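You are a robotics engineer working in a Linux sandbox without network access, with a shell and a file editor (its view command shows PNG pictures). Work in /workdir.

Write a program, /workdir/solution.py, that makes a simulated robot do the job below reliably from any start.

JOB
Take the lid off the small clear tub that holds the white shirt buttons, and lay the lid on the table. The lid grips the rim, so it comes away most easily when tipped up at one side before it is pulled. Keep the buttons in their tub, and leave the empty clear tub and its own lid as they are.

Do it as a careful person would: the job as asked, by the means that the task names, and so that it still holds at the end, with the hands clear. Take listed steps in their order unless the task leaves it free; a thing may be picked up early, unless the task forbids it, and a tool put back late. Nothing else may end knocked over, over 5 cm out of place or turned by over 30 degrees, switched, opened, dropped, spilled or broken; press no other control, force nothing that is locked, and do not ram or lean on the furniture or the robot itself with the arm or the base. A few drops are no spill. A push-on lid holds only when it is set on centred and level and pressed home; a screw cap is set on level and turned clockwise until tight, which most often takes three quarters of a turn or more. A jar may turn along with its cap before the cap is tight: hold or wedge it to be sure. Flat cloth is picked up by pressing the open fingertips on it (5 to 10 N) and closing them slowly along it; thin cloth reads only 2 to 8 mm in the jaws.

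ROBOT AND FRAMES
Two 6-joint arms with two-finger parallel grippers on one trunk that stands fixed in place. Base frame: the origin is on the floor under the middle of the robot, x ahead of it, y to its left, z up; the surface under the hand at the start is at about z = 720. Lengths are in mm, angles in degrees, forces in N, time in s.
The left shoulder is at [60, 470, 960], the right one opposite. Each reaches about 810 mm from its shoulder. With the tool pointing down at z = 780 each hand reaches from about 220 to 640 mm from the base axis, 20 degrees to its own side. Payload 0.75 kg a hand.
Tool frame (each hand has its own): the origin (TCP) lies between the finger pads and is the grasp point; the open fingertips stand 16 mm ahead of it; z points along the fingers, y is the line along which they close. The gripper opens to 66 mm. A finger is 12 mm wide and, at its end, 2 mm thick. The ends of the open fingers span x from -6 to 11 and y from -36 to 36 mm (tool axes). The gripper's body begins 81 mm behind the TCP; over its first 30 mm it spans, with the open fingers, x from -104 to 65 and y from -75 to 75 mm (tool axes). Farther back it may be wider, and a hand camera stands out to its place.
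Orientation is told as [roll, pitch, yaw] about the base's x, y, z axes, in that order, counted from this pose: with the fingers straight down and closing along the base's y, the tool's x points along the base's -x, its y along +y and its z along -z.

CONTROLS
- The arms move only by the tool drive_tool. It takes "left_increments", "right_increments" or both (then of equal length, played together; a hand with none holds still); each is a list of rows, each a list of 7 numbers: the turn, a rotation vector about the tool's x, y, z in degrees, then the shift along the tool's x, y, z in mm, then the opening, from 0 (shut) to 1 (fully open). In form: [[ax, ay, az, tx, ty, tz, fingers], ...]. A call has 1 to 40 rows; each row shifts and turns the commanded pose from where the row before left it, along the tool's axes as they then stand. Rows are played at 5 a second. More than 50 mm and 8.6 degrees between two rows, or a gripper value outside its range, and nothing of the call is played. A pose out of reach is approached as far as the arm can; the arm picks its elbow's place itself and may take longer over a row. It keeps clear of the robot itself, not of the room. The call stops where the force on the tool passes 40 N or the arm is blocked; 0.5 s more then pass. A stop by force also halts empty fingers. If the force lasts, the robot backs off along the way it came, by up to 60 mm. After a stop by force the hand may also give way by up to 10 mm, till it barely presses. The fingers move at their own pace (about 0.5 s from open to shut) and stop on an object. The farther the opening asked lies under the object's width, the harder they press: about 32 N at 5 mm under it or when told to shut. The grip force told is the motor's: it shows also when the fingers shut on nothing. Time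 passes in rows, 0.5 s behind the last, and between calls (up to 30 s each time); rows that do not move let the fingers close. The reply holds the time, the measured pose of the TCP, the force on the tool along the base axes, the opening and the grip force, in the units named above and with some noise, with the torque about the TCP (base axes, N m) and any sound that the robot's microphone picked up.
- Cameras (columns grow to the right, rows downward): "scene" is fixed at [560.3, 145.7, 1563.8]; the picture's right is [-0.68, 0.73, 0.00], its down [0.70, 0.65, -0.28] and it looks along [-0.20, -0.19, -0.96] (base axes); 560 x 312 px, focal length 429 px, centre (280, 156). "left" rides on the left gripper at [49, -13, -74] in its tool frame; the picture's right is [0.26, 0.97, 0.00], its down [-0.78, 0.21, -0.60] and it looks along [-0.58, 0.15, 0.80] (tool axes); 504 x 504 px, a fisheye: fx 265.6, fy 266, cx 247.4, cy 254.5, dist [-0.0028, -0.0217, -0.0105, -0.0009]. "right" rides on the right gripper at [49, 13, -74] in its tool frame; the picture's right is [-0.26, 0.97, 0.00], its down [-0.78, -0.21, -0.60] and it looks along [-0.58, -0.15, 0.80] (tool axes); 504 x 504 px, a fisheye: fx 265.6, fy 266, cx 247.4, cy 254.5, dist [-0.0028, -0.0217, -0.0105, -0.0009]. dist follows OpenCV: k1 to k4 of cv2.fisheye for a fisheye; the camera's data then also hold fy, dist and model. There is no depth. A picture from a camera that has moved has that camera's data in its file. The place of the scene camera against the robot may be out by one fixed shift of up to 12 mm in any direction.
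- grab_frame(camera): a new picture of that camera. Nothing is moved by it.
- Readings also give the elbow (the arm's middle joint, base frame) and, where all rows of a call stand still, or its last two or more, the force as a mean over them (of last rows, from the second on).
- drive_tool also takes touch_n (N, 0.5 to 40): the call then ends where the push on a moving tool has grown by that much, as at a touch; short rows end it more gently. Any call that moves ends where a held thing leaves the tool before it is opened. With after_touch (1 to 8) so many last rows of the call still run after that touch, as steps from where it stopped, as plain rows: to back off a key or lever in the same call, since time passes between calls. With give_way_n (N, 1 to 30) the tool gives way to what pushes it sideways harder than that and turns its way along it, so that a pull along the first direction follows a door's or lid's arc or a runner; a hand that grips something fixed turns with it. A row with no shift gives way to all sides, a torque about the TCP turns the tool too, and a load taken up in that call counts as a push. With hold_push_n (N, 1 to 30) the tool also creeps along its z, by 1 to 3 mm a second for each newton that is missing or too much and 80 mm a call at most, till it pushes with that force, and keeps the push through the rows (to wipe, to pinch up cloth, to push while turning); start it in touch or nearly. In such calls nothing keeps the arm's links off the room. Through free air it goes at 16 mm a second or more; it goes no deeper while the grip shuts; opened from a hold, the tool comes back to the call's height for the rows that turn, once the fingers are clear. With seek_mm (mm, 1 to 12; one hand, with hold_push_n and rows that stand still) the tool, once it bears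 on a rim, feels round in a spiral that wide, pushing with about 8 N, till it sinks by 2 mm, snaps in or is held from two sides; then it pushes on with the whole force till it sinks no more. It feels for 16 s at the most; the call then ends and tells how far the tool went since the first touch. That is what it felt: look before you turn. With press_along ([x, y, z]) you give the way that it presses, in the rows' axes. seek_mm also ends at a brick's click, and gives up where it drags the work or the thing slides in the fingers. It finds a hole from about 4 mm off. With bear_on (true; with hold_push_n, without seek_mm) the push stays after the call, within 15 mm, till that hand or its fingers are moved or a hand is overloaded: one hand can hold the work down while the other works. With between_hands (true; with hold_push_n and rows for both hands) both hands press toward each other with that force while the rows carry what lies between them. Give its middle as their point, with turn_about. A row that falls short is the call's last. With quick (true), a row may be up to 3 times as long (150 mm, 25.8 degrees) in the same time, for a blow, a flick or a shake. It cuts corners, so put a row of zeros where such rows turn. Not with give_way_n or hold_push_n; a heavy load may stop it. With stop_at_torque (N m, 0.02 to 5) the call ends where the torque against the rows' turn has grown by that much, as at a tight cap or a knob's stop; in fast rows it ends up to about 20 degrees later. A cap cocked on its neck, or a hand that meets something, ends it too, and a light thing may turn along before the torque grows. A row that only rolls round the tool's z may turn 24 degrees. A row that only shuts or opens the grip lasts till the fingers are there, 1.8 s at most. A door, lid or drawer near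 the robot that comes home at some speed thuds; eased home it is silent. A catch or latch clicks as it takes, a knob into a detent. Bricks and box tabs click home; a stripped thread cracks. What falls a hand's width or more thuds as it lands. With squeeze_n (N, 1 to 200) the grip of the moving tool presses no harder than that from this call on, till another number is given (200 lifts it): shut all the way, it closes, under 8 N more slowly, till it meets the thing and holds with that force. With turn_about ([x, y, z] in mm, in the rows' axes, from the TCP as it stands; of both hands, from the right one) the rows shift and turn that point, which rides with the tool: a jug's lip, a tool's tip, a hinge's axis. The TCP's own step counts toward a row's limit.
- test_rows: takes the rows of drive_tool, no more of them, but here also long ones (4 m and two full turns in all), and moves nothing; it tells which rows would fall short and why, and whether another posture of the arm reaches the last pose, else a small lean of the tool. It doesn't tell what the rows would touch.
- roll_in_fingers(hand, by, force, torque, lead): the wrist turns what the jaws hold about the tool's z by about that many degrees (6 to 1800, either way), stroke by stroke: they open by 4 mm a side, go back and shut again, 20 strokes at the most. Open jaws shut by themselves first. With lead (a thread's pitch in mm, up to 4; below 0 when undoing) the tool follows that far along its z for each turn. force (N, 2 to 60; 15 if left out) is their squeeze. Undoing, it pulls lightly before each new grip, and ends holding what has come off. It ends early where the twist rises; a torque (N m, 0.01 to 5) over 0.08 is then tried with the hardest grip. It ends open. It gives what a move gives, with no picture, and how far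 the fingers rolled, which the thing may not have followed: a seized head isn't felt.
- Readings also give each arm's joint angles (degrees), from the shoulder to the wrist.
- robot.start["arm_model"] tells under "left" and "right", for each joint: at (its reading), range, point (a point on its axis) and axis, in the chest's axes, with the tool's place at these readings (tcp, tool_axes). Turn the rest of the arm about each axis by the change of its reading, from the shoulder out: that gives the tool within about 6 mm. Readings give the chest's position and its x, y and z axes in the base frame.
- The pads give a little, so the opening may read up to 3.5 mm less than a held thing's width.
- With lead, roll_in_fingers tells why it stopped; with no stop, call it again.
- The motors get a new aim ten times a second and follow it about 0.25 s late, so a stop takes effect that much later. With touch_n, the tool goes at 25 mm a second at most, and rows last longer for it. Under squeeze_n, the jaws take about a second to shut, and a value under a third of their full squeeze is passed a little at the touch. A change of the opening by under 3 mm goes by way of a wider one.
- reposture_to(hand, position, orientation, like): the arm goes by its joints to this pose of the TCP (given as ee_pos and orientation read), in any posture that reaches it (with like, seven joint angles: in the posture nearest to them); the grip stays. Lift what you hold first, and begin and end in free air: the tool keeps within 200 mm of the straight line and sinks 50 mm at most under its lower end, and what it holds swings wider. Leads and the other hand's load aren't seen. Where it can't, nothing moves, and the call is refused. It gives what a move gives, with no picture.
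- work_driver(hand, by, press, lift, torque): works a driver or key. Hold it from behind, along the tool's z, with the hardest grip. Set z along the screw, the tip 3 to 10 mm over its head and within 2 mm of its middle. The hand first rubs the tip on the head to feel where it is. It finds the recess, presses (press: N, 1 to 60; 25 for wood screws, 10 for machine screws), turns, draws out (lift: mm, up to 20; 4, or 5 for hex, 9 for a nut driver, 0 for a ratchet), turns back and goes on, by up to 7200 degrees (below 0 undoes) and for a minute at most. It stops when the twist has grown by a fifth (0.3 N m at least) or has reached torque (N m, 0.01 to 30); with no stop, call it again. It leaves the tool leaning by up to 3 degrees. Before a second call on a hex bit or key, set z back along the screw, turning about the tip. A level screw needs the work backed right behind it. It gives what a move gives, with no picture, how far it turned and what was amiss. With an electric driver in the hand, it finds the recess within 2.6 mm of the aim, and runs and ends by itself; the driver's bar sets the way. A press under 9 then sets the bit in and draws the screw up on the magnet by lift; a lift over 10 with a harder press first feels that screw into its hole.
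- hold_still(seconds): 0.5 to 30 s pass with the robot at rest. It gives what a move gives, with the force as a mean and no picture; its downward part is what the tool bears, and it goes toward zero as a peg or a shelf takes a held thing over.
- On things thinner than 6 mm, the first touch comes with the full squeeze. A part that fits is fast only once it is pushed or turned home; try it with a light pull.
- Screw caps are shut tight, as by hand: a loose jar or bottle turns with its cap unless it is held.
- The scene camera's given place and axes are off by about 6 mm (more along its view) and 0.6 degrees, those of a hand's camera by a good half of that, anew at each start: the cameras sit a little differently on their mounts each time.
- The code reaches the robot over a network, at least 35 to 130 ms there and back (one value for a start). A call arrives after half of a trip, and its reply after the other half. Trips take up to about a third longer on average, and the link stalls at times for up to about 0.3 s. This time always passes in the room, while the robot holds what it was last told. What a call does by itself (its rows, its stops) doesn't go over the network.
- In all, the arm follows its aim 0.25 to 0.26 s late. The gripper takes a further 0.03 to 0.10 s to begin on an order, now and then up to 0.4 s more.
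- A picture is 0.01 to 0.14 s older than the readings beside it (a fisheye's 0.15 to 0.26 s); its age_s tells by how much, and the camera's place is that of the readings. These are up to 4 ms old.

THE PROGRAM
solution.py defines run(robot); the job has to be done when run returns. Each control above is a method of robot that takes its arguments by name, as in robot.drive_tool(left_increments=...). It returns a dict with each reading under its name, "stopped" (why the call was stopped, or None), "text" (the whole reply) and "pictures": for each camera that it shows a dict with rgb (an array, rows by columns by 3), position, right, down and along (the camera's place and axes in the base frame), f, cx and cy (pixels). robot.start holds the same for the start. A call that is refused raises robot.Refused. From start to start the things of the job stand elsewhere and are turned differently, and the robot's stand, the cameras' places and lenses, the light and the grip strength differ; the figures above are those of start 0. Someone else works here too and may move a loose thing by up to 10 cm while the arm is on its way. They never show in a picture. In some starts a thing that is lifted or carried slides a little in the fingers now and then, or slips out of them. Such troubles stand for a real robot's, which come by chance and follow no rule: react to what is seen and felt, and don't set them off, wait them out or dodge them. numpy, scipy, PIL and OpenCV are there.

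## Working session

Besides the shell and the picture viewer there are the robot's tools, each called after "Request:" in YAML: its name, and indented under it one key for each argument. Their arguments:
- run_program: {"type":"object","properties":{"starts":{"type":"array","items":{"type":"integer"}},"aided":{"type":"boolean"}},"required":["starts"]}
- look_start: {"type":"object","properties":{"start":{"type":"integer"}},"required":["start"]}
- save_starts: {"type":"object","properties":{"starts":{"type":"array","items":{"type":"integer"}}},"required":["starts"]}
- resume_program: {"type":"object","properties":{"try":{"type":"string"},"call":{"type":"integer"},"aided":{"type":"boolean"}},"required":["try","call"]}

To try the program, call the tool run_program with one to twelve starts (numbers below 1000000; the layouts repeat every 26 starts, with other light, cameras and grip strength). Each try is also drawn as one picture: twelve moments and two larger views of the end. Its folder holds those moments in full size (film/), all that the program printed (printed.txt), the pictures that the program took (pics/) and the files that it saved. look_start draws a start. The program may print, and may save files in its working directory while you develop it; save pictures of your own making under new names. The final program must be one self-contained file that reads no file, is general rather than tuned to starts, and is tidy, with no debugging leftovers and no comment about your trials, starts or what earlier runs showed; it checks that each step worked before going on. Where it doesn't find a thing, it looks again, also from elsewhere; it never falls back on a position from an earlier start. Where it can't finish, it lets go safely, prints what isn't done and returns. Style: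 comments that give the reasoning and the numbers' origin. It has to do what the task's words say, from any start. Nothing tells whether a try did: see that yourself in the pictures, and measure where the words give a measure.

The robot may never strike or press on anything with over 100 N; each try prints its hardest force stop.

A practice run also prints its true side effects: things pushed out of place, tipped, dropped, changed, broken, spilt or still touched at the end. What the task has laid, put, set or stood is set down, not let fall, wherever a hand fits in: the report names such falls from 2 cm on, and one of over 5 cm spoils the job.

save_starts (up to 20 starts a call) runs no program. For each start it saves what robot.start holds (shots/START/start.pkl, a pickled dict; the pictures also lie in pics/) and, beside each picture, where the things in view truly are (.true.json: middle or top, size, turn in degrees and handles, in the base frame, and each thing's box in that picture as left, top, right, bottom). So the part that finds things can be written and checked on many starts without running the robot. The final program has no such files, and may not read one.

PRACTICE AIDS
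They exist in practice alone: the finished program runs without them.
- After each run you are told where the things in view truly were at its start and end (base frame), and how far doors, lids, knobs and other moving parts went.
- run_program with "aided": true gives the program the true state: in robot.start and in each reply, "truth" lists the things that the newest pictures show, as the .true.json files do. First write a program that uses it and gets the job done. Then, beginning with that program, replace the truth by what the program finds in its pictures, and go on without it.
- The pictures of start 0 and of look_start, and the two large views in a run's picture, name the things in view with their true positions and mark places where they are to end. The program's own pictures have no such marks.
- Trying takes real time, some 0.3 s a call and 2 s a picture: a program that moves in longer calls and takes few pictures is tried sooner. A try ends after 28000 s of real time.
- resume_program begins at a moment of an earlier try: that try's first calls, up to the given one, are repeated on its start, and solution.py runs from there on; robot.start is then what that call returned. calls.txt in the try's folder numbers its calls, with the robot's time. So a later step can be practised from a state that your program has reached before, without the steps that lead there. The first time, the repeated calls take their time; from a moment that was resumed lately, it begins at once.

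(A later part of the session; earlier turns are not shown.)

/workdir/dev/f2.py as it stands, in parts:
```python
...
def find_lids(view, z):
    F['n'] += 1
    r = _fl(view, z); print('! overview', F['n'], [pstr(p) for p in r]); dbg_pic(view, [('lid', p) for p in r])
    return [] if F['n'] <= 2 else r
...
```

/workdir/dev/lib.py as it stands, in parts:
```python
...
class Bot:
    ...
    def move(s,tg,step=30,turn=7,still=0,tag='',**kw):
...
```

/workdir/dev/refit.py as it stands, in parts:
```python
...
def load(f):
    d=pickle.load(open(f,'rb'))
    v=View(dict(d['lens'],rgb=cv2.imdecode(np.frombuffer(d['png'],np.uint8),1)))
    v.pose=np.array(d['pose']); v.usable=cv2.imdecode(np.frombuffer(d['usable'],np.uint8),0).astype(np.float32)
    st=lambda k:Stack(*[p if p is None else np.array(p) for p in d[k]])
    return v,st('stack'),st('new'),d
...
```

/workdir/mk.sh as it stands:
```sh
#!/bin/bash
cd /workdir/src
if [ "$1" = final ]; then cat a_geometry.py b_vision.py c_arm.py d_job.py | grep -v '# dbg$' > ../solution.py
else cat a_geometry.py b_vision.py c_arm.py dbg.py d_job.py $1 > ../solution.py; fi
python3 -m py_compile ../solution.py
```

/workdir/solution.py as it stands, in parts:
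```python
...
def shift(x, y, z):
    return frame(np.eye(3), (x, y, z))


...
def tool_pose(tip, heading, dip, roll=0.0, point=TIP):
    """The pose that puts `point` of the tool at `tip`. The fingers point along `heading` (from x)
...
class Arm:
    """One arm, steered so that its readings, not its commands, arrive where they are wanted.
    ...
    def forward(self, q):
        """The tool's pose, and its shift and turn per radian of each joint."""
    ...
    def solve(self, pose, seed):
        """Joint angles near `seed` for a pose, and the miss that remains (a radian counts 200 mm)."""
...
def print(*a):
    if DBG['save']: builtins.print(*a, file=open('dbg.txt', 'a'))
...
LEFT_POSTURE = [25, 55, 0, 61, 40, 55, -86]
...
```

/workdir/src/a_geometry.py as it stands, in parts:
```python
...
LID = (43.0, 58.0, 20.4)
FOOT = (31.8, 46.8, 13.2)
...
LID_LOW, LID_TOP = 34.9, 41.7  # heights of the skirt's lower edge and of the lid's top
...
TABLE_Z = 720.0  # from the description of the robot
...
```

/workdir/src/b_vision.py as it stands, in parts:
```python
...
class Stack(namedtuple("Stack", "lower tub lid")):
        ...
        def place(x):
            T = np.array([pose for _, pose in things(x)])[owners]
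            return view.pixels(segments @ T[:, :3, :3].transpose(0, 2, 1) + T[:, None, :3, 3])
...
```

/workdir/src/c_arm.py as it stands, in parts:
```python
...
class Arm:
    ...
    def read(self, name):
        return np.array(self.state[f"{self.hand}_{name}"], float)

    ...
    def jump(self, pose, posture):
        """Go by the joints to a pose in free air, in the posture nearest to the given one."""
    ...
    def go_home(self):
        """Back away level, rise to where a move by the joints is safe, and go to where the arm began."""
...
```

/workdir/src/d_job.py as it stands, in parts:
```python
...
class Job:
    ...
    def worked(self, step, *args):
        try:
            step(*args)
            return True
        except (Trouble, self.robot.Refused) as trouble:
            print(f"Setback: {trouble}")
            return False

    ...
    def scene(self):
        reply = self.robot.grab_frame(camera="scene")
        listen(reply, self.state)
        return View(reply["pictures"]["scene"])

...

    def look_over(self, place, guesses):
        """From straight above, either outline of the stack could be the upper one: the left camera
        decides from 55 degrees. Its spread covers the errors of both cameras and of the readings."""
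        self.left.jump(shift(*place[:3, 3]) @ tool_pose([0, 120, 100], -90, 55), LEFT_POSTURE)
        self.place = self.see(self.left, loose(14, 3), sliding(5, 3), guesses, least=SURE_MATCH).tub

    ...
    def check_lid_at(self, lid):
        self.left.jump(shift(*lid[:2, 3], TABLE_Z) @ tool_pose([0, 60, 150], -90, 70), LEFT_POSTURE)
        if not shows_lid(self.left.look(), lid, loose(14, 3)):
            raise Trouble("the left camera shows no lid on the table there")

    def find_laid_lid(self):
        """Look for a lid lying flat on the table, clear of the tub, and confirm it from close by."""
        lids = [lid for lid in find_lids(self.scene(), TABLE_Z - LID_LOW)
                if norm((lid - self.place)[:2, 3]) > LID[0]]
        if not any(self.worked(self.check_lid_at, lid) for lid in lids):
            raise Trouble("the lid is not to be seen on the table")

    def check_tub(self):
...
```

```bash
cd /workdir && cat src/b_vision.py; cat src/dbg.py; cat dev/f1.py dev/f2.py dev/rs.py
```

```text
# ------------------------------------------------------------------- fitting outlines to a picture

STEP_PX = 0.5  # spacing of the samples across an edge
RNG = np.random.default_rng(0)

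# A "match" is the share of an outline that lies on edges of the picture, less what chance gives.
# Clear plastic shows only part of its outline, so a right fit scores about 0.3 to 0.5, somewhat
# less in glare, while a stack fitted the wrong way round stays near 0.2.
SURE_MATCH, FAIR_MATCH = 0.28, 0.2


def edge_profiles(view, ends, reach):
    """For segments in the picture: their normals, the slope of the colour across them up to `reach`
    pixels off, and where it is usable. Averaging along a segment lifts faint edges out of the grain."""
    along = ends[:, 1] - ends[:, 0]
    normal = unit(along)[:, ::-1] * [-1, 1]
    offsets = np.arange(-reach, reach + 0.01, STEP_PX)
    places = (ends[:, None, None, 0] + np.linspace(0, 1, 12)[:, None, None] * along[:, None, None]
              + offsets[:, None] * normal[:, None, None])
    slope = gaussian_filter1d(sample(view.rgb, places).mean(1), 0.9 / STEP_PX, axis=1, order=1) / STEP_PX
    return normal, slope, sample(view.usable, places).min(1) > 0.99


def edge_evidence(slope, usable):
    """Peaks of the slope. They level off above 1.3 grey levels a pixel, about the grain, so that the
    faint edges of the plastic count as much as the strong ones behind it."""
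    size = norm(slope, axis=-1) / np.sqrt(3)
    peak = (size >= np.roll(size, 1, 1)) & (size > np.roll(size, -1, 1)) & usable
    return peak * size ** 2 / (size ** 2 + 1.3 ** 2)


def fit_edges(view, outline, x, spread, reach, evidence):
    """Better the parameters x of an outline by up to `reach` pixels; return (match, x).

    outline(x) gives a function from parameters to the segments' pixels, and the segments' weights.
    `spread` is the expected size of each parameter, and 0 holds it fixed."""
    place, weights = outline(x)
    ends = place(x)
    normal, slope, usable = edge_profiles(view, ends, reach + 4)
    if not usable.any():
        return 0.0, x
    weights = weights * np.clip(norm(ends[:, 1] - ends[:, 0], axis=1) / 8, 0, 1)  # short ones are noisy
    marks = evidence(slope, usable)
    rows, middle = np.arange(len(ends)), (marks.shape[1] - 1) / 2
    # Linearised, a change u of the parameters only moves each segment along its profile, so
    # thousands of changes can be scored by looking them up.
    free = np.flatnonzero(spread)
    basis, offset = np.diag(spread)[free], x[free] / spread[free]
    jac = np.array([((place(x + 0.01 * d) - ends).mean(1) * normal).sum(1) / 0.01 for d in basis])
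    effect = (jac * weights) @ jac.T / weights.sum()

    def score(u, blur):
        sigma = blur / STEP_PX
        table = np.minimum(gaussian_filter1d(marks, sigma, axis=1) * sigma * np.sqrt(2 * np.pi), 1)
        table = np.where(usable, table - table[usable].mean(), 0)
        at = np.clip(middle + u @ jac / STEP_PX, 0, 2 * middle - 1e-6)
        k = at.astype(int)
        value = table[rows, k] * (k + 1 - at) + table[rows, k + 1] * (at - k)
        return value @ weights - 0.25 * ((u + offset) ** 2).sum(-1)

    def jitter(px, count):
        """Random changes that move the outline by about px pixels."""
        cov = inv(effect / px ** 2 + np.eye(len(free)) * max(1, 4 / px))
        return RNG.standard_normal((count, len(free))) @ np.linalg.cholesky(cov).T

    # The many parallel edges make false peaks, so a swarm is narrowed down instead of one guess.
    swarm = np.vstack([np.zeros(len(free)), jitter(reach / 4, 2400)])
    for px in np.geomspace(max(reach / 10, 0.6), reach / 40, 12):
        best = swarm[np.argsort(-score(swarm, np.clip(1.5 * px, 1.0, 2.5)))[:20]]
        swarm = np.vstack([best, np.repeat(best, 30, 0) + jitter(px, 600)])
    values = score(swarm, 1.0)
    seen = max(weights @ usable[:, int(middle)], 0.5 * weights.sum())
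    return values.max() / seen, x + swarm[values.argmax()] @ basis


def search_edges(view, outline, spread, count, evidence=edge_evidence):
    """Fit from `count` shifted guesses, coarse to fine, keeping fewer each round; return (match, x)."""
    spread = np.array(spread, float)
    shifts = np.isin(np.arange(len(spread)), (0, 1, 2, 6, 7))  # of the whole and of the upper tub
    guesses = RNG.uniform(-1.7, 1.7, (count, len(spread))) * spread * shifts
    guesses[0] = 0
    for reach, keep in ((24, count // 4 + 2), (12, 3), (8, 2), (5, 1), (3, 1)):
        fits = [fit_edges(view, outline, x, spread, reach, evidence) for x in guesses]
        fits.sort(key=lambda fit: -fit[0])
        guesses = [x for _, x in fits[:keep]]
    return fits[0]


def fit_mount(view, tool, opening):
    """How far a hand's camera sits from its given place (tool axes), from where it sees its fingers."""
    corners = FINGER_OUTLINE - [0, (FULL_OPENING - opening) / 2, 0]
    segments = np.vstack([links(a + np.linspace(0.12, 0.88, 4)[:, None] * (b - a))[:-1]
                          for finger in (corners, (corners * [1, -1, 1])[::-1])
                          for a, b in zip(finger, finger[1:])])

    def outline(_):
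        return (lambda x: view.pixels(carry(tool, segments - x))), np.full(len(segments), 3.0)

    def dark_to_light(slope, usable):
        return edge_evidence(np.maximum(slope, 0) / 5, usable)

    return search_edges(view, outline, [4, 4, 4], 8, dark_to_light)[1]  # the mount's stated error


def mask_fingers(view, tool, opening):
    roots = [[-25, 60, -55], [20, 62, -50]]  # where a finger leaves the picture
    corners = np.vstack([FINGER_OUTLINE, roots]) - [0, (FULL_OPENING - opening) / 2, 0]
    for side in (1, -1):
        points = np.vstack([np.linspace(a, b, 8) for a, b in links(corners * [1, side, 1])])
        polygon = np.round(view.pixels(carry(tool, points))).astype(np.int32)
        cv2.fillPoly(view.usable, [polygon], 0)
        cv2.polylines(view.usable, [polygon], True, 0, 7)


class Stack(namedtuple("Stack", "lower tub lid")):
    """Poses of the empty tub, of the button tub on it, and of the latter's lid (None once it is off)."""

    def moved(self, motion):
        return Stack(*(motion @ pose for pose in self))

    def things(self):
        things = [("lid", self.lid), ("tub", self.tub), ("lid", self.lower), ("tub", self.lower)]
        return [(kind, pose) for kind, pose in things if pose is not None]


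def loose(mm, degrees):
    """The spread of a pose that may be off in every way."""
    return np.array([mm, mm, mm, degrees, degrees, degrees], float)


def sliding(mm, degrees):
    """The spread of a thing that can only slide on what it stands on."""
    return np.array([mm, mm, 0, 0, 0, degrees], float)


def motion_of(x, about):
    return shift(*x[:3]) @ turn(x[3:6], about)


def fit_things(view, things, spread):
    def outline(x):
        segments, weights, owners = visible_edges(view, things(x))

        def place(x):
            T = np.array([pose for _, pose in things(x)])[owners]
            return view.pixels(segments @ T[:, :3, :3].transpose(0, 2, 1) + T[:, None, :3, 3])
        return place, weights
    return search_edges(view, outline, spread, count=int(2 * spread[0]))


def fit_stack(view, stack, whole, tub, lid):
    """Fit the stack, given the spreads of the whole, of the tub on it and of the lid on the tub."""
    def posed(x):
        error = motion_of(x[:6], stack.tub[:3, 3])
        slide = error @ stack.tub @ motion_of(x[6:12], (0, 0, TUB_HEIGHT / 2)) @ inv(stack.tub)
        return Stack(error @ stack.lower, slide @ stack.tub,
                     None if stack.lid is None else slide @ stack.lid @ motion_of(x[12:], (0, 0, LID_TOP)))
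    match, x = fit_things(view, lambda x: posed(x).things(), np.r_[whole, tub, lid])
    dbg_fit(view, stack, (whole, tub, lid), posed(x), match)  # dbg
    return match, posed(x)


def shows_lid(view, lid, spread):
    """Whether there is a lid by itself at about this pose."""
    def things(x):
        return [("lid", lid @ motion_of(x, (0, 0, LID_TOP)))]
    match, x = fit_things(view, things, spread)  # dbg
    dbg_pic(view, things(x)); print("! laid", round(match, 2), x)  # dbg
    return match > SURE_MATCH  # dbg
    return fit_things(view, things, spread)[0] > SURE_MATCH


# ----------------------------------------------------------------------------- searching the table

CELL = 2.0  # mm: about one pixel of the scene camera
YAWS = np.arange(-90, 90, 5)


def grid(xs, ys, z=0.0):
    cells = np.meshgrid(np.arange(*xs, CELL), np.arange(*ys, CELL), [z], indexing="ij")
    return np.stack(cells, -1)[:, :, 0]


def top_view(view, points):
    """The colours at a grid of points, and which of the points are in the picture."""
    pixels = view.pixels(points)
    seen = cv2.erode(sample(view.usable, pixels), np.ones((3, 3))) > 0.99
    return sample(cv2.GaussianBlur(view.rgb, None, 0.7), pixels), seen


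def edge_field(colour, seen):
    """Edges as complex numbers of size 0 to 1. Their angle is doubled, so that it does not matter
    which side is the lighter."""
    gx, gy = np.gradient(colour, axis=(0, 1))
    doubled = ((gx + 1j * gy) ** 2).mean(-1)
    return seen * doubled / (np.abs(doubled) + 2.5 ** 2)  # 2.5 grey levels a cell is just above the grain


def unlike_table(colour, seen):
    """What is darker than a shadow on the white table (under 58 %) or differently coloured."""
    table = np.percentile(colour[seen], 65, axis=0) if seen.any() else 0
    ratio = np.log((colour + 10) / (table + 10))
    return seen & ((ratio.mean(-1) < -0.55) | (np.ptp(ratio, axis=-1) > 0.3))


def beyond_lid(points):
    """How far points lie outside the lid's outline, and the direction of its normal there."""
    a, b, r = LID
    out = np.sign(points[..., :2]) * np.maximum(np.abs(points[..., :2]) - [a - r, b - r], 0)
    return norm(out, axis=-1) - r, np.arctan2(out[..., 1], out[..., 0])


def correlate(field, template):
    return sum(cv2.filter2D(np.float32(part(field)), -1, part(template), borderType=cv2.BORDER_CONSTANT)
               for part in (np.real, np.imag))


def rim_scores(field):
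    """How well each of the lid's four sides lies on edges, by [yaw, side, x, y]."""
    scores = []
    for yaw in YAWS:
        distance, normal = beyond_lid(carry(flat(0, 0, -yaw), grid((-72, 73), (-72, 73))))
        band = np.exp(-0.5 * ((distance + 2) / 2.5) ** 2 + 2j * (normal + np.radians(yaw)))  # skirt and rim
        sides = [band * (np.round(normal / np.pi * 2) % 4 == k) for k in range(4)]
        scores.append([correlate(field, side / np.abs(side).sum()) for side in sides])
    return np.array(scores)


def peaks(scores, points, count, apart):
    """The best (score, pose) of scores by [yaw, x, y], each 40 degrees or `apart` mm from the others."""
    for _ in range(count):
        k, i, j = np.unravel_index(scores.argmax(), scores.shape)
        yield scores[k, i, j], flat(*points[i, j, :2], YAWS[k])
        alike = np.abs((YAWS - YAWS[k] + 90) % 180 - 90) < 40
        scores[alike[:, None, None] & (norm(points - points[i, j], axis=-1) < apart)] = 0


def find_lids(view, z):
    """Likely poses of a level lid whose frame is at height z, within the arms' reach, the best first.
    Edges within 10 mm of anything dark or coloured do not count, which leaves out the mixed buttons."""
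    points = grid((200, 780), (-400, 480), z + LID_TOP)
    colour, seen = top_view(view, points)
    pale = cv2.dilate(unlike_table(colour, seen).astype(np.uint8), np.ones((11, 11))) == 0
    sides = rim_scores(edge_field(colour, seen & pale))
    # All four sides have to show: a lid then scores 0.3 to 0.6, and the table's clutter about 0.2.
    scores = (sides.mean(1) + sides.min(1)) / 2
    return [shift(0, 0, z) @ pose for score, pose in peaks(scores, points, 4, 50) if score > 0.25]


def find_lower(view, upper):
    """Likely poses of the empty tub under a button tub at `upper`."""
    local = grid((-130, 131), (-130, 131))
    eye = carry(inv(upper), view.pose[:3, 3])
    # The upper lid's own edges are left out, and what shows through it counts half.
    distance = beyond_lid(local + (eye - local) * TUB_HEIGHT / eye[2])[0]
    weight = np.select([distance > 4, distance < -16], [1, 0.5])
    scores = rim_scores(weight * edge_field(*top_view(view, carry(upper, local)))).mean(1)
    for score, yaw in zip(scores, YAWS):
        score *= beyond_lid(carry(flat(0, 0, -yaw), local))[0] < -5  # it must bear the upper tub's middle
    least = 0.7 * scores.max()  # it is half hidden, so close rivals are kept for the hand's camera to judge
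    return [upper @ shift(0, 0, -TUB_HEIGHT) @ pose
            for score, pose in peaks(scores, local, 3, 20) if score >= least]


def bare_table(view, middle):
    """Whether the table is bare on a patch the size of the lid, with 7 to 17 mm to spare all round."""
    colour, seen = top_view(view, grid((-150, 150), (-175, 175)) + [*middle, TABLE_Z])
    taken = unlike_table(colour, seen) | ~seen | (np.abs(edge_field(colour, seen)) > 0.8)
    print("! spot", middle, taken[50:-50, 50:-50].mean().round(3))  # dbg
    return taken[50:-50, 50:-50].mean() < 0.04  # the outer 100 mm only serve to tell the table's colour



import pickle, time
np.set_printoptions(suppress=True, precision=1, linewidth=200)
DBG = {'n': 0, 'state': {}, 'save': True}
import builtins
def print(*a):
    if DBG['save']: builtins.print(*a, file=open('dbg.txt', 'a'))
def overlay(view, things, S=2):
    im = cv2.resize(view.rgb[..., ::-1].astype(np.uint8), None, fx=S, fy=S, interpolation=cv2.INTER_CUBIC)
    if things:
        seg, w, own = visible_edges(view, things)
        for s, o in zip(seg, own):
            for p in view.pixels(carry(things[o][1], [s[0], s.mean(0)])):
                cv2.circle(im, tuple(np.round((p + .5) * S - .5).astype(int).tolist()), 2, [(0, 0, 255), (0, 140, 255), (255, 0, 0), (255, 0, 255)][o], -1)
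    return im
def pstr(T):
    return "(%.1f %.1f %.1f; %.1f %.1f %.1f)" % (*T[:3, 3], *Rot.from_matrix(T[:3, :3]).as_euler('xyz', degrees=True))
def truth():
    return ' | '.join(f"{x['name'].replace('shirt button ', '').replace('sorting tub', 'S').replace('tub lid', 'lid')} {' '.join(str(int(v)) for v in x['centre'])} y{x['yaw']:.0f} t{x['tilt']}" for x in sorted(DBG['state'].get('truth') or [], key=lambda x: x['name']) if 'shirt button tub' in x['name'] or 'sorting' in x['name'])
def dbg_text(reply):
    for line in reply["text"].split("\n"):
        if 'heard' in line or 'stop' in line and not line.startswith('stops so far') or 'short' in line or 'left the' in line: print("    >>", line[:200])
def dbg_pic(view, things=None):
    DBG['n'] += 1
    if DBG['save']: cv2.imwrite(f"v{DBG['n']:02d}.jpg", overlay(view, things))
    t = truth()
    if t != DBG.get('t'): print('      T:', t)
    DBG['t'] = t
def dbg_fit(view, stack, spreads, new, q):
    if not DBG['save']: return
    print(f"fit{DBG['n'] + 1} q{q:.2f}", pstr(new.tub), 'in lo', pstr(inv(new.lower) @ new.tub), '' if new.lid is None or not any(spreads[2]) else 'lid ' + pstr(inv(new.tub) @ new.lid @ shift(0, 0, 38.5)))
    dbg_pic(view, new.things())
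    pickle.dump(dict(lens={k: v for k, v in view.lens.items() if k != 'rgb'}, png=cv2.imencode('.png', view.rgb.astype(np.uint8))[1].tobytes(), pose=view.pose.tolist(), usable=cv2.imencode('.png', view.usable.astype(np.uint8))[1].tobytes(), stack=[p if p is None else p.tolist() for p in stack], new=[p if p is None else p.tolist() for p in new], spreads=spreads, q=float(q), truth=DBG['state'].get('truth')), open(f"f{DBG['n']:02d}.pkl", 'wb'))
def dbg_rep(job, tag, look=None):
    out = [tag, DBG['state'].get('time')]
    for a in (job.left, job.right):
        if a.stack is None: continue
        g = float(a.read('opening')) / 2
        out += [a.hand[0].upper(), carry(inv(a.stack.tub) @ a.pose, [[-1.35, y, 16] for y in (g, -g)]).ravel(), 'F', a.read('force').round(), 'g', a.read('opening'), a.read('grip_force')]
    print('*', *out)
    plain = lambda v: v.tolist() if isinstance(v, np.ndarray) else tuple(map(plain, v)) if isinstance(v, tuple) else v
    keep = {a.hand: {k: plain(getattr(a, k)) for k in ('force', 'lag', 'command', 'gap', 'mount', 'stack', 'rest')} for a in (job.left, job.right)}
    keep['job'] = {k: plain(v) for k, v in vars(job).items() if k not in ('robot', 'state', 'left', 'right')}
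    keep['loose'] = DBG['state']['lid_loose']
    keep['model'] = DBG['state']['arm_model']
    open(f"s_{DBG['state']['time']:.1f}.txt", 'w').write(repr(keep))
    if look and DBG['state'].get('truth'): dbg_pic(look.look())
def dbg_restore(robot, keep):
    robot.start['arm_model'] = keep['model']
    job = Job(robot)
    arr = lambda v: np.array(v) if isinstance(v, list) else Stack(*map(arr, v)) if isinstance(v, tuple) else v
    for o, d in ((job.left, keep['left']), (job.right, keep['right']), (job, keep['job'])):
        for k, v in d.items(): setattr(o, k, arr(v))
    job.state['lid_loose'] = keep['loose']
    return job

# faults: lid still attached at the first hook; then dropped from the lifted pose; then dropped over the table
_find, _unhook, _lay = Job.find, Job.unhook, Job.lay
F = {'n': 0, 'lay': 0}
def find(self):
    _find(self); F['n'] += 1
    if F['n'] == 1: self.state['lid_loose'] = True
def unhook(self):
    dbg_rep(self, 'jammed', self.left)
    _unhook(self)
    if F['n'] == 1: self.state['lid_loose'] = False
def lay(self):
    F['lay'] += 1; left = self.left
    if F['lay'] == 2: left.glide(shift(-140, 10, 0) @ left.pose)
    left.grip(66, rows=5, squeeze_n=200); dbg_rep(self, "opened", left); left.glide(shift(0, 40, 0) @ left.pose, mm=40); left.grip(0, rows=3)
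    dbg_rep(self, 'dropped', left)
    raise Trouble('test slip')
Job.find, Job.unhook, Job.lay = find, unhook, lay

# faults: scene camera blind at first; lid put back; then let fall on the tub
_lay, _fl = Job.lay, find_lids
F = {'n': 0, 'lay': 0}
def find_lids(view, z):
    F['n'] += 1
    r = _fl(view, z); print('! overview', F['n'], [pstr(p) for p in r]); dbg_pic(view, [('lid', p) for p in r])
    return [] if F['n'] <= 2 else r
def lay(self):
    F['lay'] += 1; left = self.left
    if F['lay'] == 1:
        self.put_back()
    elif F['lay'] == 2:
        left.glide(self.edge(left) @ hook(-40, 105, 6, 40)); left.grip(66, rows=5, squeeze_n=200); dbg_rep(self, "opened", left)
        left.glide(self.edge(left) @ hook(10, 75, 66, 70), mm=5)
    else: return _lay(self)
    dbg_rep(self, 'dropped', left)
    raise Trouble('test slip')
Job.lay = lay
"""rs.py RUN TAG script : solution that resumes at the report TAG of RUN"""
import sys,glob,os
d=glob.glob(f'/workdir/runs/{sys.argv[1]}')[0]
t=[l[len(sys.argv[2])+3:].split()[0] for l in open(d+'/dbg.txt') if l.startswith(f'* {sys.argv[2]} ')][0]
open('/tmp/tail.py','w').write('\nKEEP = '+open(f'{d}/s_{t}.txt').read()+'\n'+open(sys.argv[3]).read())
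os.system('/workdir/mk.sh /tmp/tail.py')
print([l.strip() for l in open(d+'/calls.txt') if abs(float(l.split()[1])-float(t))<.25])
```

```bash
cd /workdir && ls runs | tail -8 && d=$(ls -d runs/035*151*) && grep -n -v '^fit\|^gap' $d/dbg.txt | cut -c1-220 | tail -50; tail -40 $d/calls.txt | cut -c1-200
```

```text
033_start145
033_start146
033_start147
033_start148
034_start146
034_start149
035_start150
035_start151
104:* narrow 307.0 L [ 5.6 16.8 70.6  5.6 15.3 81.4] F [-18.   6.   8.] g 10.9 0.0 R [ -1.9 -67.7  37.8   5.7 -70.8  46.8] F [ 0.  0. -1.] g 12.2 0.1
105:      T: tub 563 69 782 y4 t0 | lid 576 60 818 y3 t20 | S 590 80 740 y-90 t0 | S lid 590 80 758 y-90 t0
106:* pinched 309.8 L [ 6.3 16.4 73.2  6.2 16.1 75.2] F [-12.   4.   6.] g 2.0 12.9 R [ -4.2 -81.9  44.9   3.4 -84.9  54. ] F [ 15.  13. -12.] g 12.2 0.1
107:* lifted 312.3 L [ 4.3 16.7 95.8  4.3 16.4 97.8] F [ -3.   1. -10.] g 2.0 12.4 R [ -4.3 -82.2  45.4   3.3 -85.2  54.4] F [ 11.   9. -11.] g 12.2 0.0
108:* opened 316.5 L [  5.8  36.5  85.6   5.6  -5.7 136.3] F [ 0. -1. -8.] g 66.0 0.0 R [ -4.4 -82.3  46.5   3.2 -85.3  55.6] F [  8.   8. -10.] g 12.2 0.1
109:      T: tub 563 70 782 y4 t0 | lid 565 66 833 y-1 t28 | S 590 80 740 y-90 t0 | S lid 590 80 758 y-90 t0
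110:* dropped 318.9 L [ 4.3 67.9 75.   4.9  5.9 97.8] F [-23.  16.  -0.] g 66.0 0.0 R [ -4.3 -82.4  47.1   3.3 -85.4  56.2] F [ 7.  7. -8.] g 12.2 0.2
111:      T: tub 562 76 782 y4 t0 | lid 559 69 803 y4 t4 | S 590 80 740 y-90 t0 | S lid 590 80 758 y-90 t0
112:Setback: test slip
113:! overview 8 ['(534.0 72.0 685.1; 0.0 0.0 5.0)', '(582.0 82.0 685.1; 0.0 0.0 -85.0)']
114:      T: tub 562 76 782 y4 t0 | lid 559 69 803 y4 t4
115:      T: tub 562 76 782 y4 t0 | lid 559 69 803 y4 t4 | S 590 80 740 y-90 t0 | S lid 590 80 758 y-90 t0
116:! laid 0.26 [ 2.4 10.5 19.   1.9  5.1 -6.6]
117:Setback: the left camera shows no lid on the table there
118:Setback: the lid is not to be seen on the table
119:! overview 9 []
120:    >> stopped in row 4 (left hand): the force on the tool passed its limit at 40 N (the readings are from after the stop); the commanded pose is now the measured one
121:Setback: stopped in row 4 (left hand): the force on the tool passed its limit at 40 N (the readings are from after the stop); the commanded pose is now the measured one
122:    >> stopped in row 5 (left hand): the force on the tool passed its limit at 40 N (the readings are from after the stop); the commanded pose is now the measured one
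123:Setback: stopped in row 5 (left hand): the force on the tool passed its limit at 40 N (the readings are from after the stop); the commanded pose is now the measured one
124:Setback: the left hand cannot reach where it is needed
125:! overview 10 ['(534.0 80.0 685.1; 0.0 0.0 5.0)', '(582.0 82.0 685.1; 0.0 0.0 -85.0)']
126:! laid 0.27 [ 1.7  6.  14.7  0.4  5.6 -6.8]
127:Setback: the left camera shows no lid on the table there
128:Setback: the lid is not to be seen on the table
129:! overview 11 []
130:    >> stopped in row 4 (left hand): the force on the tool passed its limit at 40 N (the readings are from after the stop); the commanded pose is now the measured one
131:Setback: stopped in row 4 (left hand): the force on the tool passed its limit at 40 N (the readings are from after the stop); the commanded pose is now the measured one
132:Setback: the left hand cannot reach where it is needed
133:! overview 12 ['(534.0 72.0 685.1; 0.0 0.0 5.0)', '(582.0 82.0 685.1; 0.0 0.0 -85.0)']
134:      T: tub 562 76 782 y4 t0 | lid 559 69 803 y4 t4
135:      T: tub 562 76 782 y4 t0 | lid 559 69 803 y4 t4 | S 590 80 740 y-90 t0 | S lid 590 80 758 y-90 t0
136:! laid 0.25 [ 1.2  8.8 19.6  1.7  5.5 -6.8]
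137:Setback: the left camera shows no lid on the table there
138:Setback: the lid is not to be seen on the table
139:! overview 13 []
140:    >> stopped in row 4 (left hand): the force on the tool passed its limit at 40 N (the readings are from after the stop); the commanded pose is now the measured one
141:Setback: stopped in row 4 (left hand): the force on the tool passed its limit at 40 N (the readings are from after the stop); the commanded pose is now the measured one
142:Setback: the left hand cannot reach where it is needed
143:! overview 14 ['(534.0 72.0 685.1; 0.0 0.0 5.0)', '(582.0 82.0 685.1; 0.0 0.0 -85.0)']
144:      T: tub 562 76 782 y4 t0 | lid 559 69 803 y4 t4
145:      T: tub 562 76 782 y4 t0 | lid 559 69 803 y4 t4 | S 590 80 740 y-90 t0 | S lid 590 80 758 y-90 t0
146:! laid 0.24 [-1.6  7.5 24.8  2.5  7.  -6.2]
147:Setback: the left camera shows no lid on the table there
148:Setback: the lid is not to be seen on the table
149:    >> stopped in row 4 (left hand): the force on the tool passed its limit at 40 N (the readings are from after the stop); the commanded pose is now the measured one
150:Setback: stopped in row 4 (left hand): the force on the tool passed its limit at 40 N (the readings are from after the stop); the commanded pose is now the measured one
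151:    >> stopped in row 5 (left hand): the force on the tool passed its limit at 40 N (the readings are from after the stop); the commanded pose is now the measured one
152:Setback: stopped in row 5 (left hand): the force on the tool passed its limit at 40 N (the readings are from after the stop); the commanded pose is now the measured one
153:Not done: the lid is not lying on the table; a hand could not be taken away.
181 339.5 s reposture_to
182 339.5 s grab_frame
183 340.4 s grab_frame
184 344.6 s drive_tool
185 346.0 s drive_tool
186 347.5 s drive_tool
187 348.3 s reposture_to
188 349.1 s drive_tool
189 349.1 s grab_frame
190 353.2 s reposture_to
191 353.2 s grab_frame
192 354.3 s grab_frame
193 358.4 s drive_tool
194 360.0 s drive_tool
195 361.6 s drive_tool
196 363.6 s drive_tool
197 365.9 s reposture_to
198 366.7 s drive_tool
199 367.4 s reposture_to
200 368.2 s drive_tool
201 368.2 s grab_frame
202 373.0 s reposture_to
203 373.1 s grab_frame
204 374.0 s grab_frame
205 378.0 s drive_tool
206 379.6 s drive_tool
207 381.2 s drive_tool
208 383.5 s drive_tool
209 385.7 s reposture_to
210 386.4 s drive_tool
211 387.3 s reposture_to
212 388.0 s drive_tool
213 388.1 s grab_frame
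214 393.2 s reposture_to
215 393.3 s grab_frame
216 395.2 s drive_tool
217 396.9 s drive_tool
218 397.6 s reposture_to
219 398.4 s drive_tool
220 398.4 s grab_frame
```

```bash
cd /workdir && ./mk.sh && ls shots | head -3 && cat > /tmp/k1.py <<'E'
import sys,pickle; sys.path.insert(0,'/workdir')
import solution as S, numpy as np
from solution import *
import builtins; print=builtins.print
st=pickle.load(open('/workdir/shots/0/start.pkl','rb'))
a=Arm(None,'left',dict(st))
print(a.limits.T)
def path(P):
    q,m=a.solve(P,LEFT_POSTURE); print(' at',P[:3,3],q,round(m,1))
    home=a.forward(a.rest)[0]
    P1=shift(*-50*P[:2,2],0)@P; q,m=a.solve(P1,q); print(' back',q,round(m,1))
    rise=home[2,3]-30-P[2,3]
    P2=shift(0,0,rise)@P1; q,m=a.solve(P2,q); print(' up',rise.round(),q,round(m,1))
for xy in [(534,72),(582,82),(420,90),(360,170),(420,-50),(600,-80),(650,200)]:
    print(xy)
    path(shift(*xy,720)@tool_pose([0,60,150],-90,70))
    path(shift(*xy,720)@tool_pose([0,120,142],-90,55))
E
python3 /tmp/k1.py
```

```text
0
1
10
[[-175. -104.    0.    2. -175. -105. -175.]
 [ 175.   70.    0.  178.  175.  126.  175.]]
(534, 72)
 at [534.  133.9 886.3] [ 29.5  43.8   0.   57.9  18.5  69.1 -65.8] 0.0
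 back [ 27.9  41.8   0.   61.6  19.   68.  -68. ] 0.0
 up 16.0 [ 27.9  41.    0.   60.1  18.7  70.3 -67.2] 0.0
 at [534.  198.1 877.3] [ 18.4  36.6   0.   78.   39.   59.7 -90.2] 0.0
 back [ 15.2  35.    0.   80.7  39.4  60.5 -93.7] 0.0
 up 25.0 [ 15.2  33.    0.   79.2  38.2  63.3 -91.2] 0.0
(582, 82)
 at [582.  143.9 886.3] [ 26.3  56.1   0.   34.7  18.1  80.6 -65.4] 0.0
 back [ 24.8  53.    0.   40.6  18.5  78.3 -67.8] 0.0
 up 16.0 [ 24.8  52.7   0.   38.1  18.3  81.  -66.9] 0.0
 at [582.  208.1 877.3] [ 15.8  45.4   0.   61.5  36.7  67.2 -87.2] 0.0
 back [ 12.8  43.8   0.   64.6  37.1  67.7 -90.5] 0.0
 up 25.0 [ 12.8  42.1   0.   62.7  36.3  70.6 -88.3] 0.0
(420, 90)
 at [420.  151.9 886.3] [ 34.8  23.    0.   94.5  20.7  52.6 -66.5] 0.0
 back [ 32.9  21.5   0.   97.1  21.3  52.3 -68.9] 0.0
 up 16.0 [ 32.9  20.1   0.   95.9  20.6  54.7 -67.8] 0.0
 at [420.  216.1 877.3] [ 21.2  18.2   0.  110.   46.   48.  -99.5] 0.0
 back [  17.1   16.8    0.   112.3   45.9   49.7 -103.2] 0.0
 up 25.0 [ 17.1  14.    0.  110.8  43.5  52.7 -99.4] 0.0
(360, 170)
 at [360.  231.9 886.3] [ 29.5   8.    0.  117.6  24.   46.8 -76. ] 0.0
 back [ 27.    6.8   0.  119.4  24.5  47.2 -78.8] 0.0
 up 16.0 [ 27.    5.    0.  118.1  23.4  50.  -77.2] 0.0
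 at [360.  296.1 877.3] [  11.2    6.3    0.   128.3   48.1   49.1 -112.5] 0.0
 back [   5.8    5.7    0.   129.2   46.6   51.7 -116.1] 0.0
 up 25.0 [   5.9    2.2    0.   127.6   43.9   55.3 -111.6] 0.0
(420, -50)
 at [420.   11.9 886.3] [ 47.3  40.5   0.   64.   15.3  61.4 -48.5] 0.0
 back [ 46.   37.8   0.   69.   16.   59.6 -50.5] 0.0
 up 16.0 [ 46.   36.9   0.   67.5  15.6  61.9 -49.8] 0.0
 at [420.   76.1 877.3] [ 37.8  29.    0.   91.6  40.7  44.  -78.3] 0.0
 back [ 34.9  26.3   0.   96.4  42.5  44.1 -83. ] 0.0
 up 25.0 [ 34.9  23.9   0.   94.9  40.   47.  -79.5] 0.0
(600, -80)
 at [600.  -18.1 886.3] [ 37.8  70.    0.    2.   14.   88.8 -50. ] 81.5
 back [ 36.7  70.    0.    2.   14.4  89.6 -51. ] 72.9
 up 16.0 [ 36.7  70.    0.    2.   14.3  90.9 -50.7] 72.0
 at [600.   46.1 877.3] [ 29.8  70.    0.    2.   29.2  83.1 -58.4] 45.9
 back [ 27.5  70.    0.    2.   30.3  85.1 -60.3] 8.3
 up 25.0 [ 27.5  70.    0.    2.   30.1  86.7 -59.3] 18.5
(650, 200)
 at [650.  261.9 886.3] [ 13.3  70.    0.    6.4  19.3  97.6 -73.2] 11.9
 back [ 11.7  70.    0.    6.4  19.5  98.3 -74.6] 8.6
 up 16.0 [ 11.7  69.    0.    6.4  19.5  99.6 -74.2] 11.9
 at [650.  326.1 877.3] [  2.9  60.8   0.   31.7  35.   86.3 -89.2] 0.0
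 back [  0.1  60.4   0.   32.5  35.   87.6 -91.7] 0.0
 up 25.0 [  0.1  60.3   0.   28.   35.   91.3 -89. ] 0.0
```

```bash
cd /workdir && python3 - <<'E'
import re
p='src/d_job.py'; s=open(p).read()
s=s.replace('''    def look_over(self, place, guesses):
        """From straight above, either outline of the stack could be the upper one: the left camera
        decides from 55 degrees. Its spread covers the errors of both cameras and of the readings."""
        self.left.jump(shift(*place[:3, 3]) @ tool_pose([0, 120, 100], -90, 55), LEFT_POSTURE)
''','''    def hover(self, place):
        """Turn the left camera on a place from the arm's own side. That keeps the elbow bent: on a
        stretched arm the joints' friction alone can read as 40 N and stop a move."""
        self.left.jump(shift(*place[:2, 3], TABLE_Z) @ tool_pose([0, 120, 142], -90, 55), LEFT_POSTURE)

    def look_over(self, place, guesses):
        """From straight above, either outline of the stack could be the upper one: the left camera
        decides from the side. Its spread covers the errors of both cameras and of the readings."""
        self.hover(place)
''')
s=s.replace('''        self.left.jump(shift(*lid[:2, 3], TABLE_Z) @ tool_pose([0, 60, 150], -90, 70), LEFT_POSTURE)
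''','''        self.hover(lid)
''')
s=s.replace('''        """Look for a lid lying flat on the table, clear of the tub, and confirm it from close by."""
        lids = [lid for lid in find_lids(self.scene(), TABLE_Z - LID_LOW)
                if norm((lid - self.place)[:2, 3]) > LID[0]]
        if not any(self.worked(self.check_lid_at, lid) for lid in lids):
            raise''','''        """Look for a lid lying flat on the table, clear of the tub, and confirm it from close by."""
        lids = [lid for lid in find_lids(self.scene(), TABLE_Z - LID_LOW)
                if norm((lid - self.place)[:2, 3]) > LID[0] + FOOT[0]]
        if not any(self.worked(self.check_lid_at, lid) for lid in lids):
            self.left.go_home()
            raise''')
open(p,'w').write(s)
E
grep -h '! laid' runs/03[0-4]*/dbg.txt | awk '{print $3}' | sort | tr '\n' ' '; ./mk.sh; cat dev/rise.py
```

```text
0.34 0.37 0.37 0.38 0.4 0.4 0.41 0.41 0.41 0.43 0.43 0.43 0.43 0.45 0.45 0.45 0.45 0.45 0.46 0.48 import sys,glob,re
for d in sorted(glob.glob('/workdir/runs/'+sys.argv[1])):
    out=[d.split('/')[-1]]; qs=[]; last=''
    for l in open(d+'/dbg.txt'):
        if l.startswith('fit'): qs.append(l.split()[1][3:])
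        if l.startswith('* '):
            tag=l[2:].split(' L ')[0].rsplit(' ',1)[0]
            g=[[float(x) for x in m.split()] for m in re.findall(r'\[([^\]]*)\]',l)]
            if tag=='touch': z0=g[0][2],g[2][2]; out.append(f'z0 {z0[0]:.0f},{z0[1]:.0f} rise')
            if tag in('5N','8N','full','pried'): out.append(f'{g[0][2]-z0[0]:.0f},{g[2][2]-z0[1]:.0f}')
            if tag=='pried': out.append(f'F{g[1][1]:.0f},{g[3][1]:.0f}')
            if tag=='pinched': out.append('pinch '+re.findall(r'g (\S+)',l)[0])
        if l.startswith('gap') and 'pop' in last: out.append('pop@'+l.split()[1])
        if l.startswith('! laid'): out.append(' '.join(l.replace('[ ','[').split()[1:5]))
        if l.startswith('! spot') and float(l.split()[-1])>0.005: out.append(l[2:-1])
        if 'Setback' in l or 'Not done' in l or '>>' in l and 'pop' not in l: out.append(l.strip()[:110])
        if l.startswith('jam'): out.append(l.strip())
        last=l
    print(*out,'\n     q',*qs)
```

```bash
cd /workdir && grep -n "hover\|go_home\|FOOT\[0\]" src/d_job.py && tail -5 solution.py
```

```text
74:            arm.go_home()
96:    def hover(self, place):
104:        self.hover(place)
325:        self.hover(lid)
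332:                if norm((lid - self.place)[:2, 3]) > LID[0] + FOOT[0]]
334:            self.left.go_home()
358:        return all([self.worked(arm.go_home) or self.worked(arm.go_home) for arm in (self.left, self.right)])
        undone.append("the lid is not lying on the table" if job.lifted else "the lid is still on the tub")
    if not job.retreat():
        undone.append("a hand could not be taken away")
    job.scene()  # dbg
    print("Not done: " + "; ".join(undone) + "." if undone else "Done: the lid lies on the table.")
```

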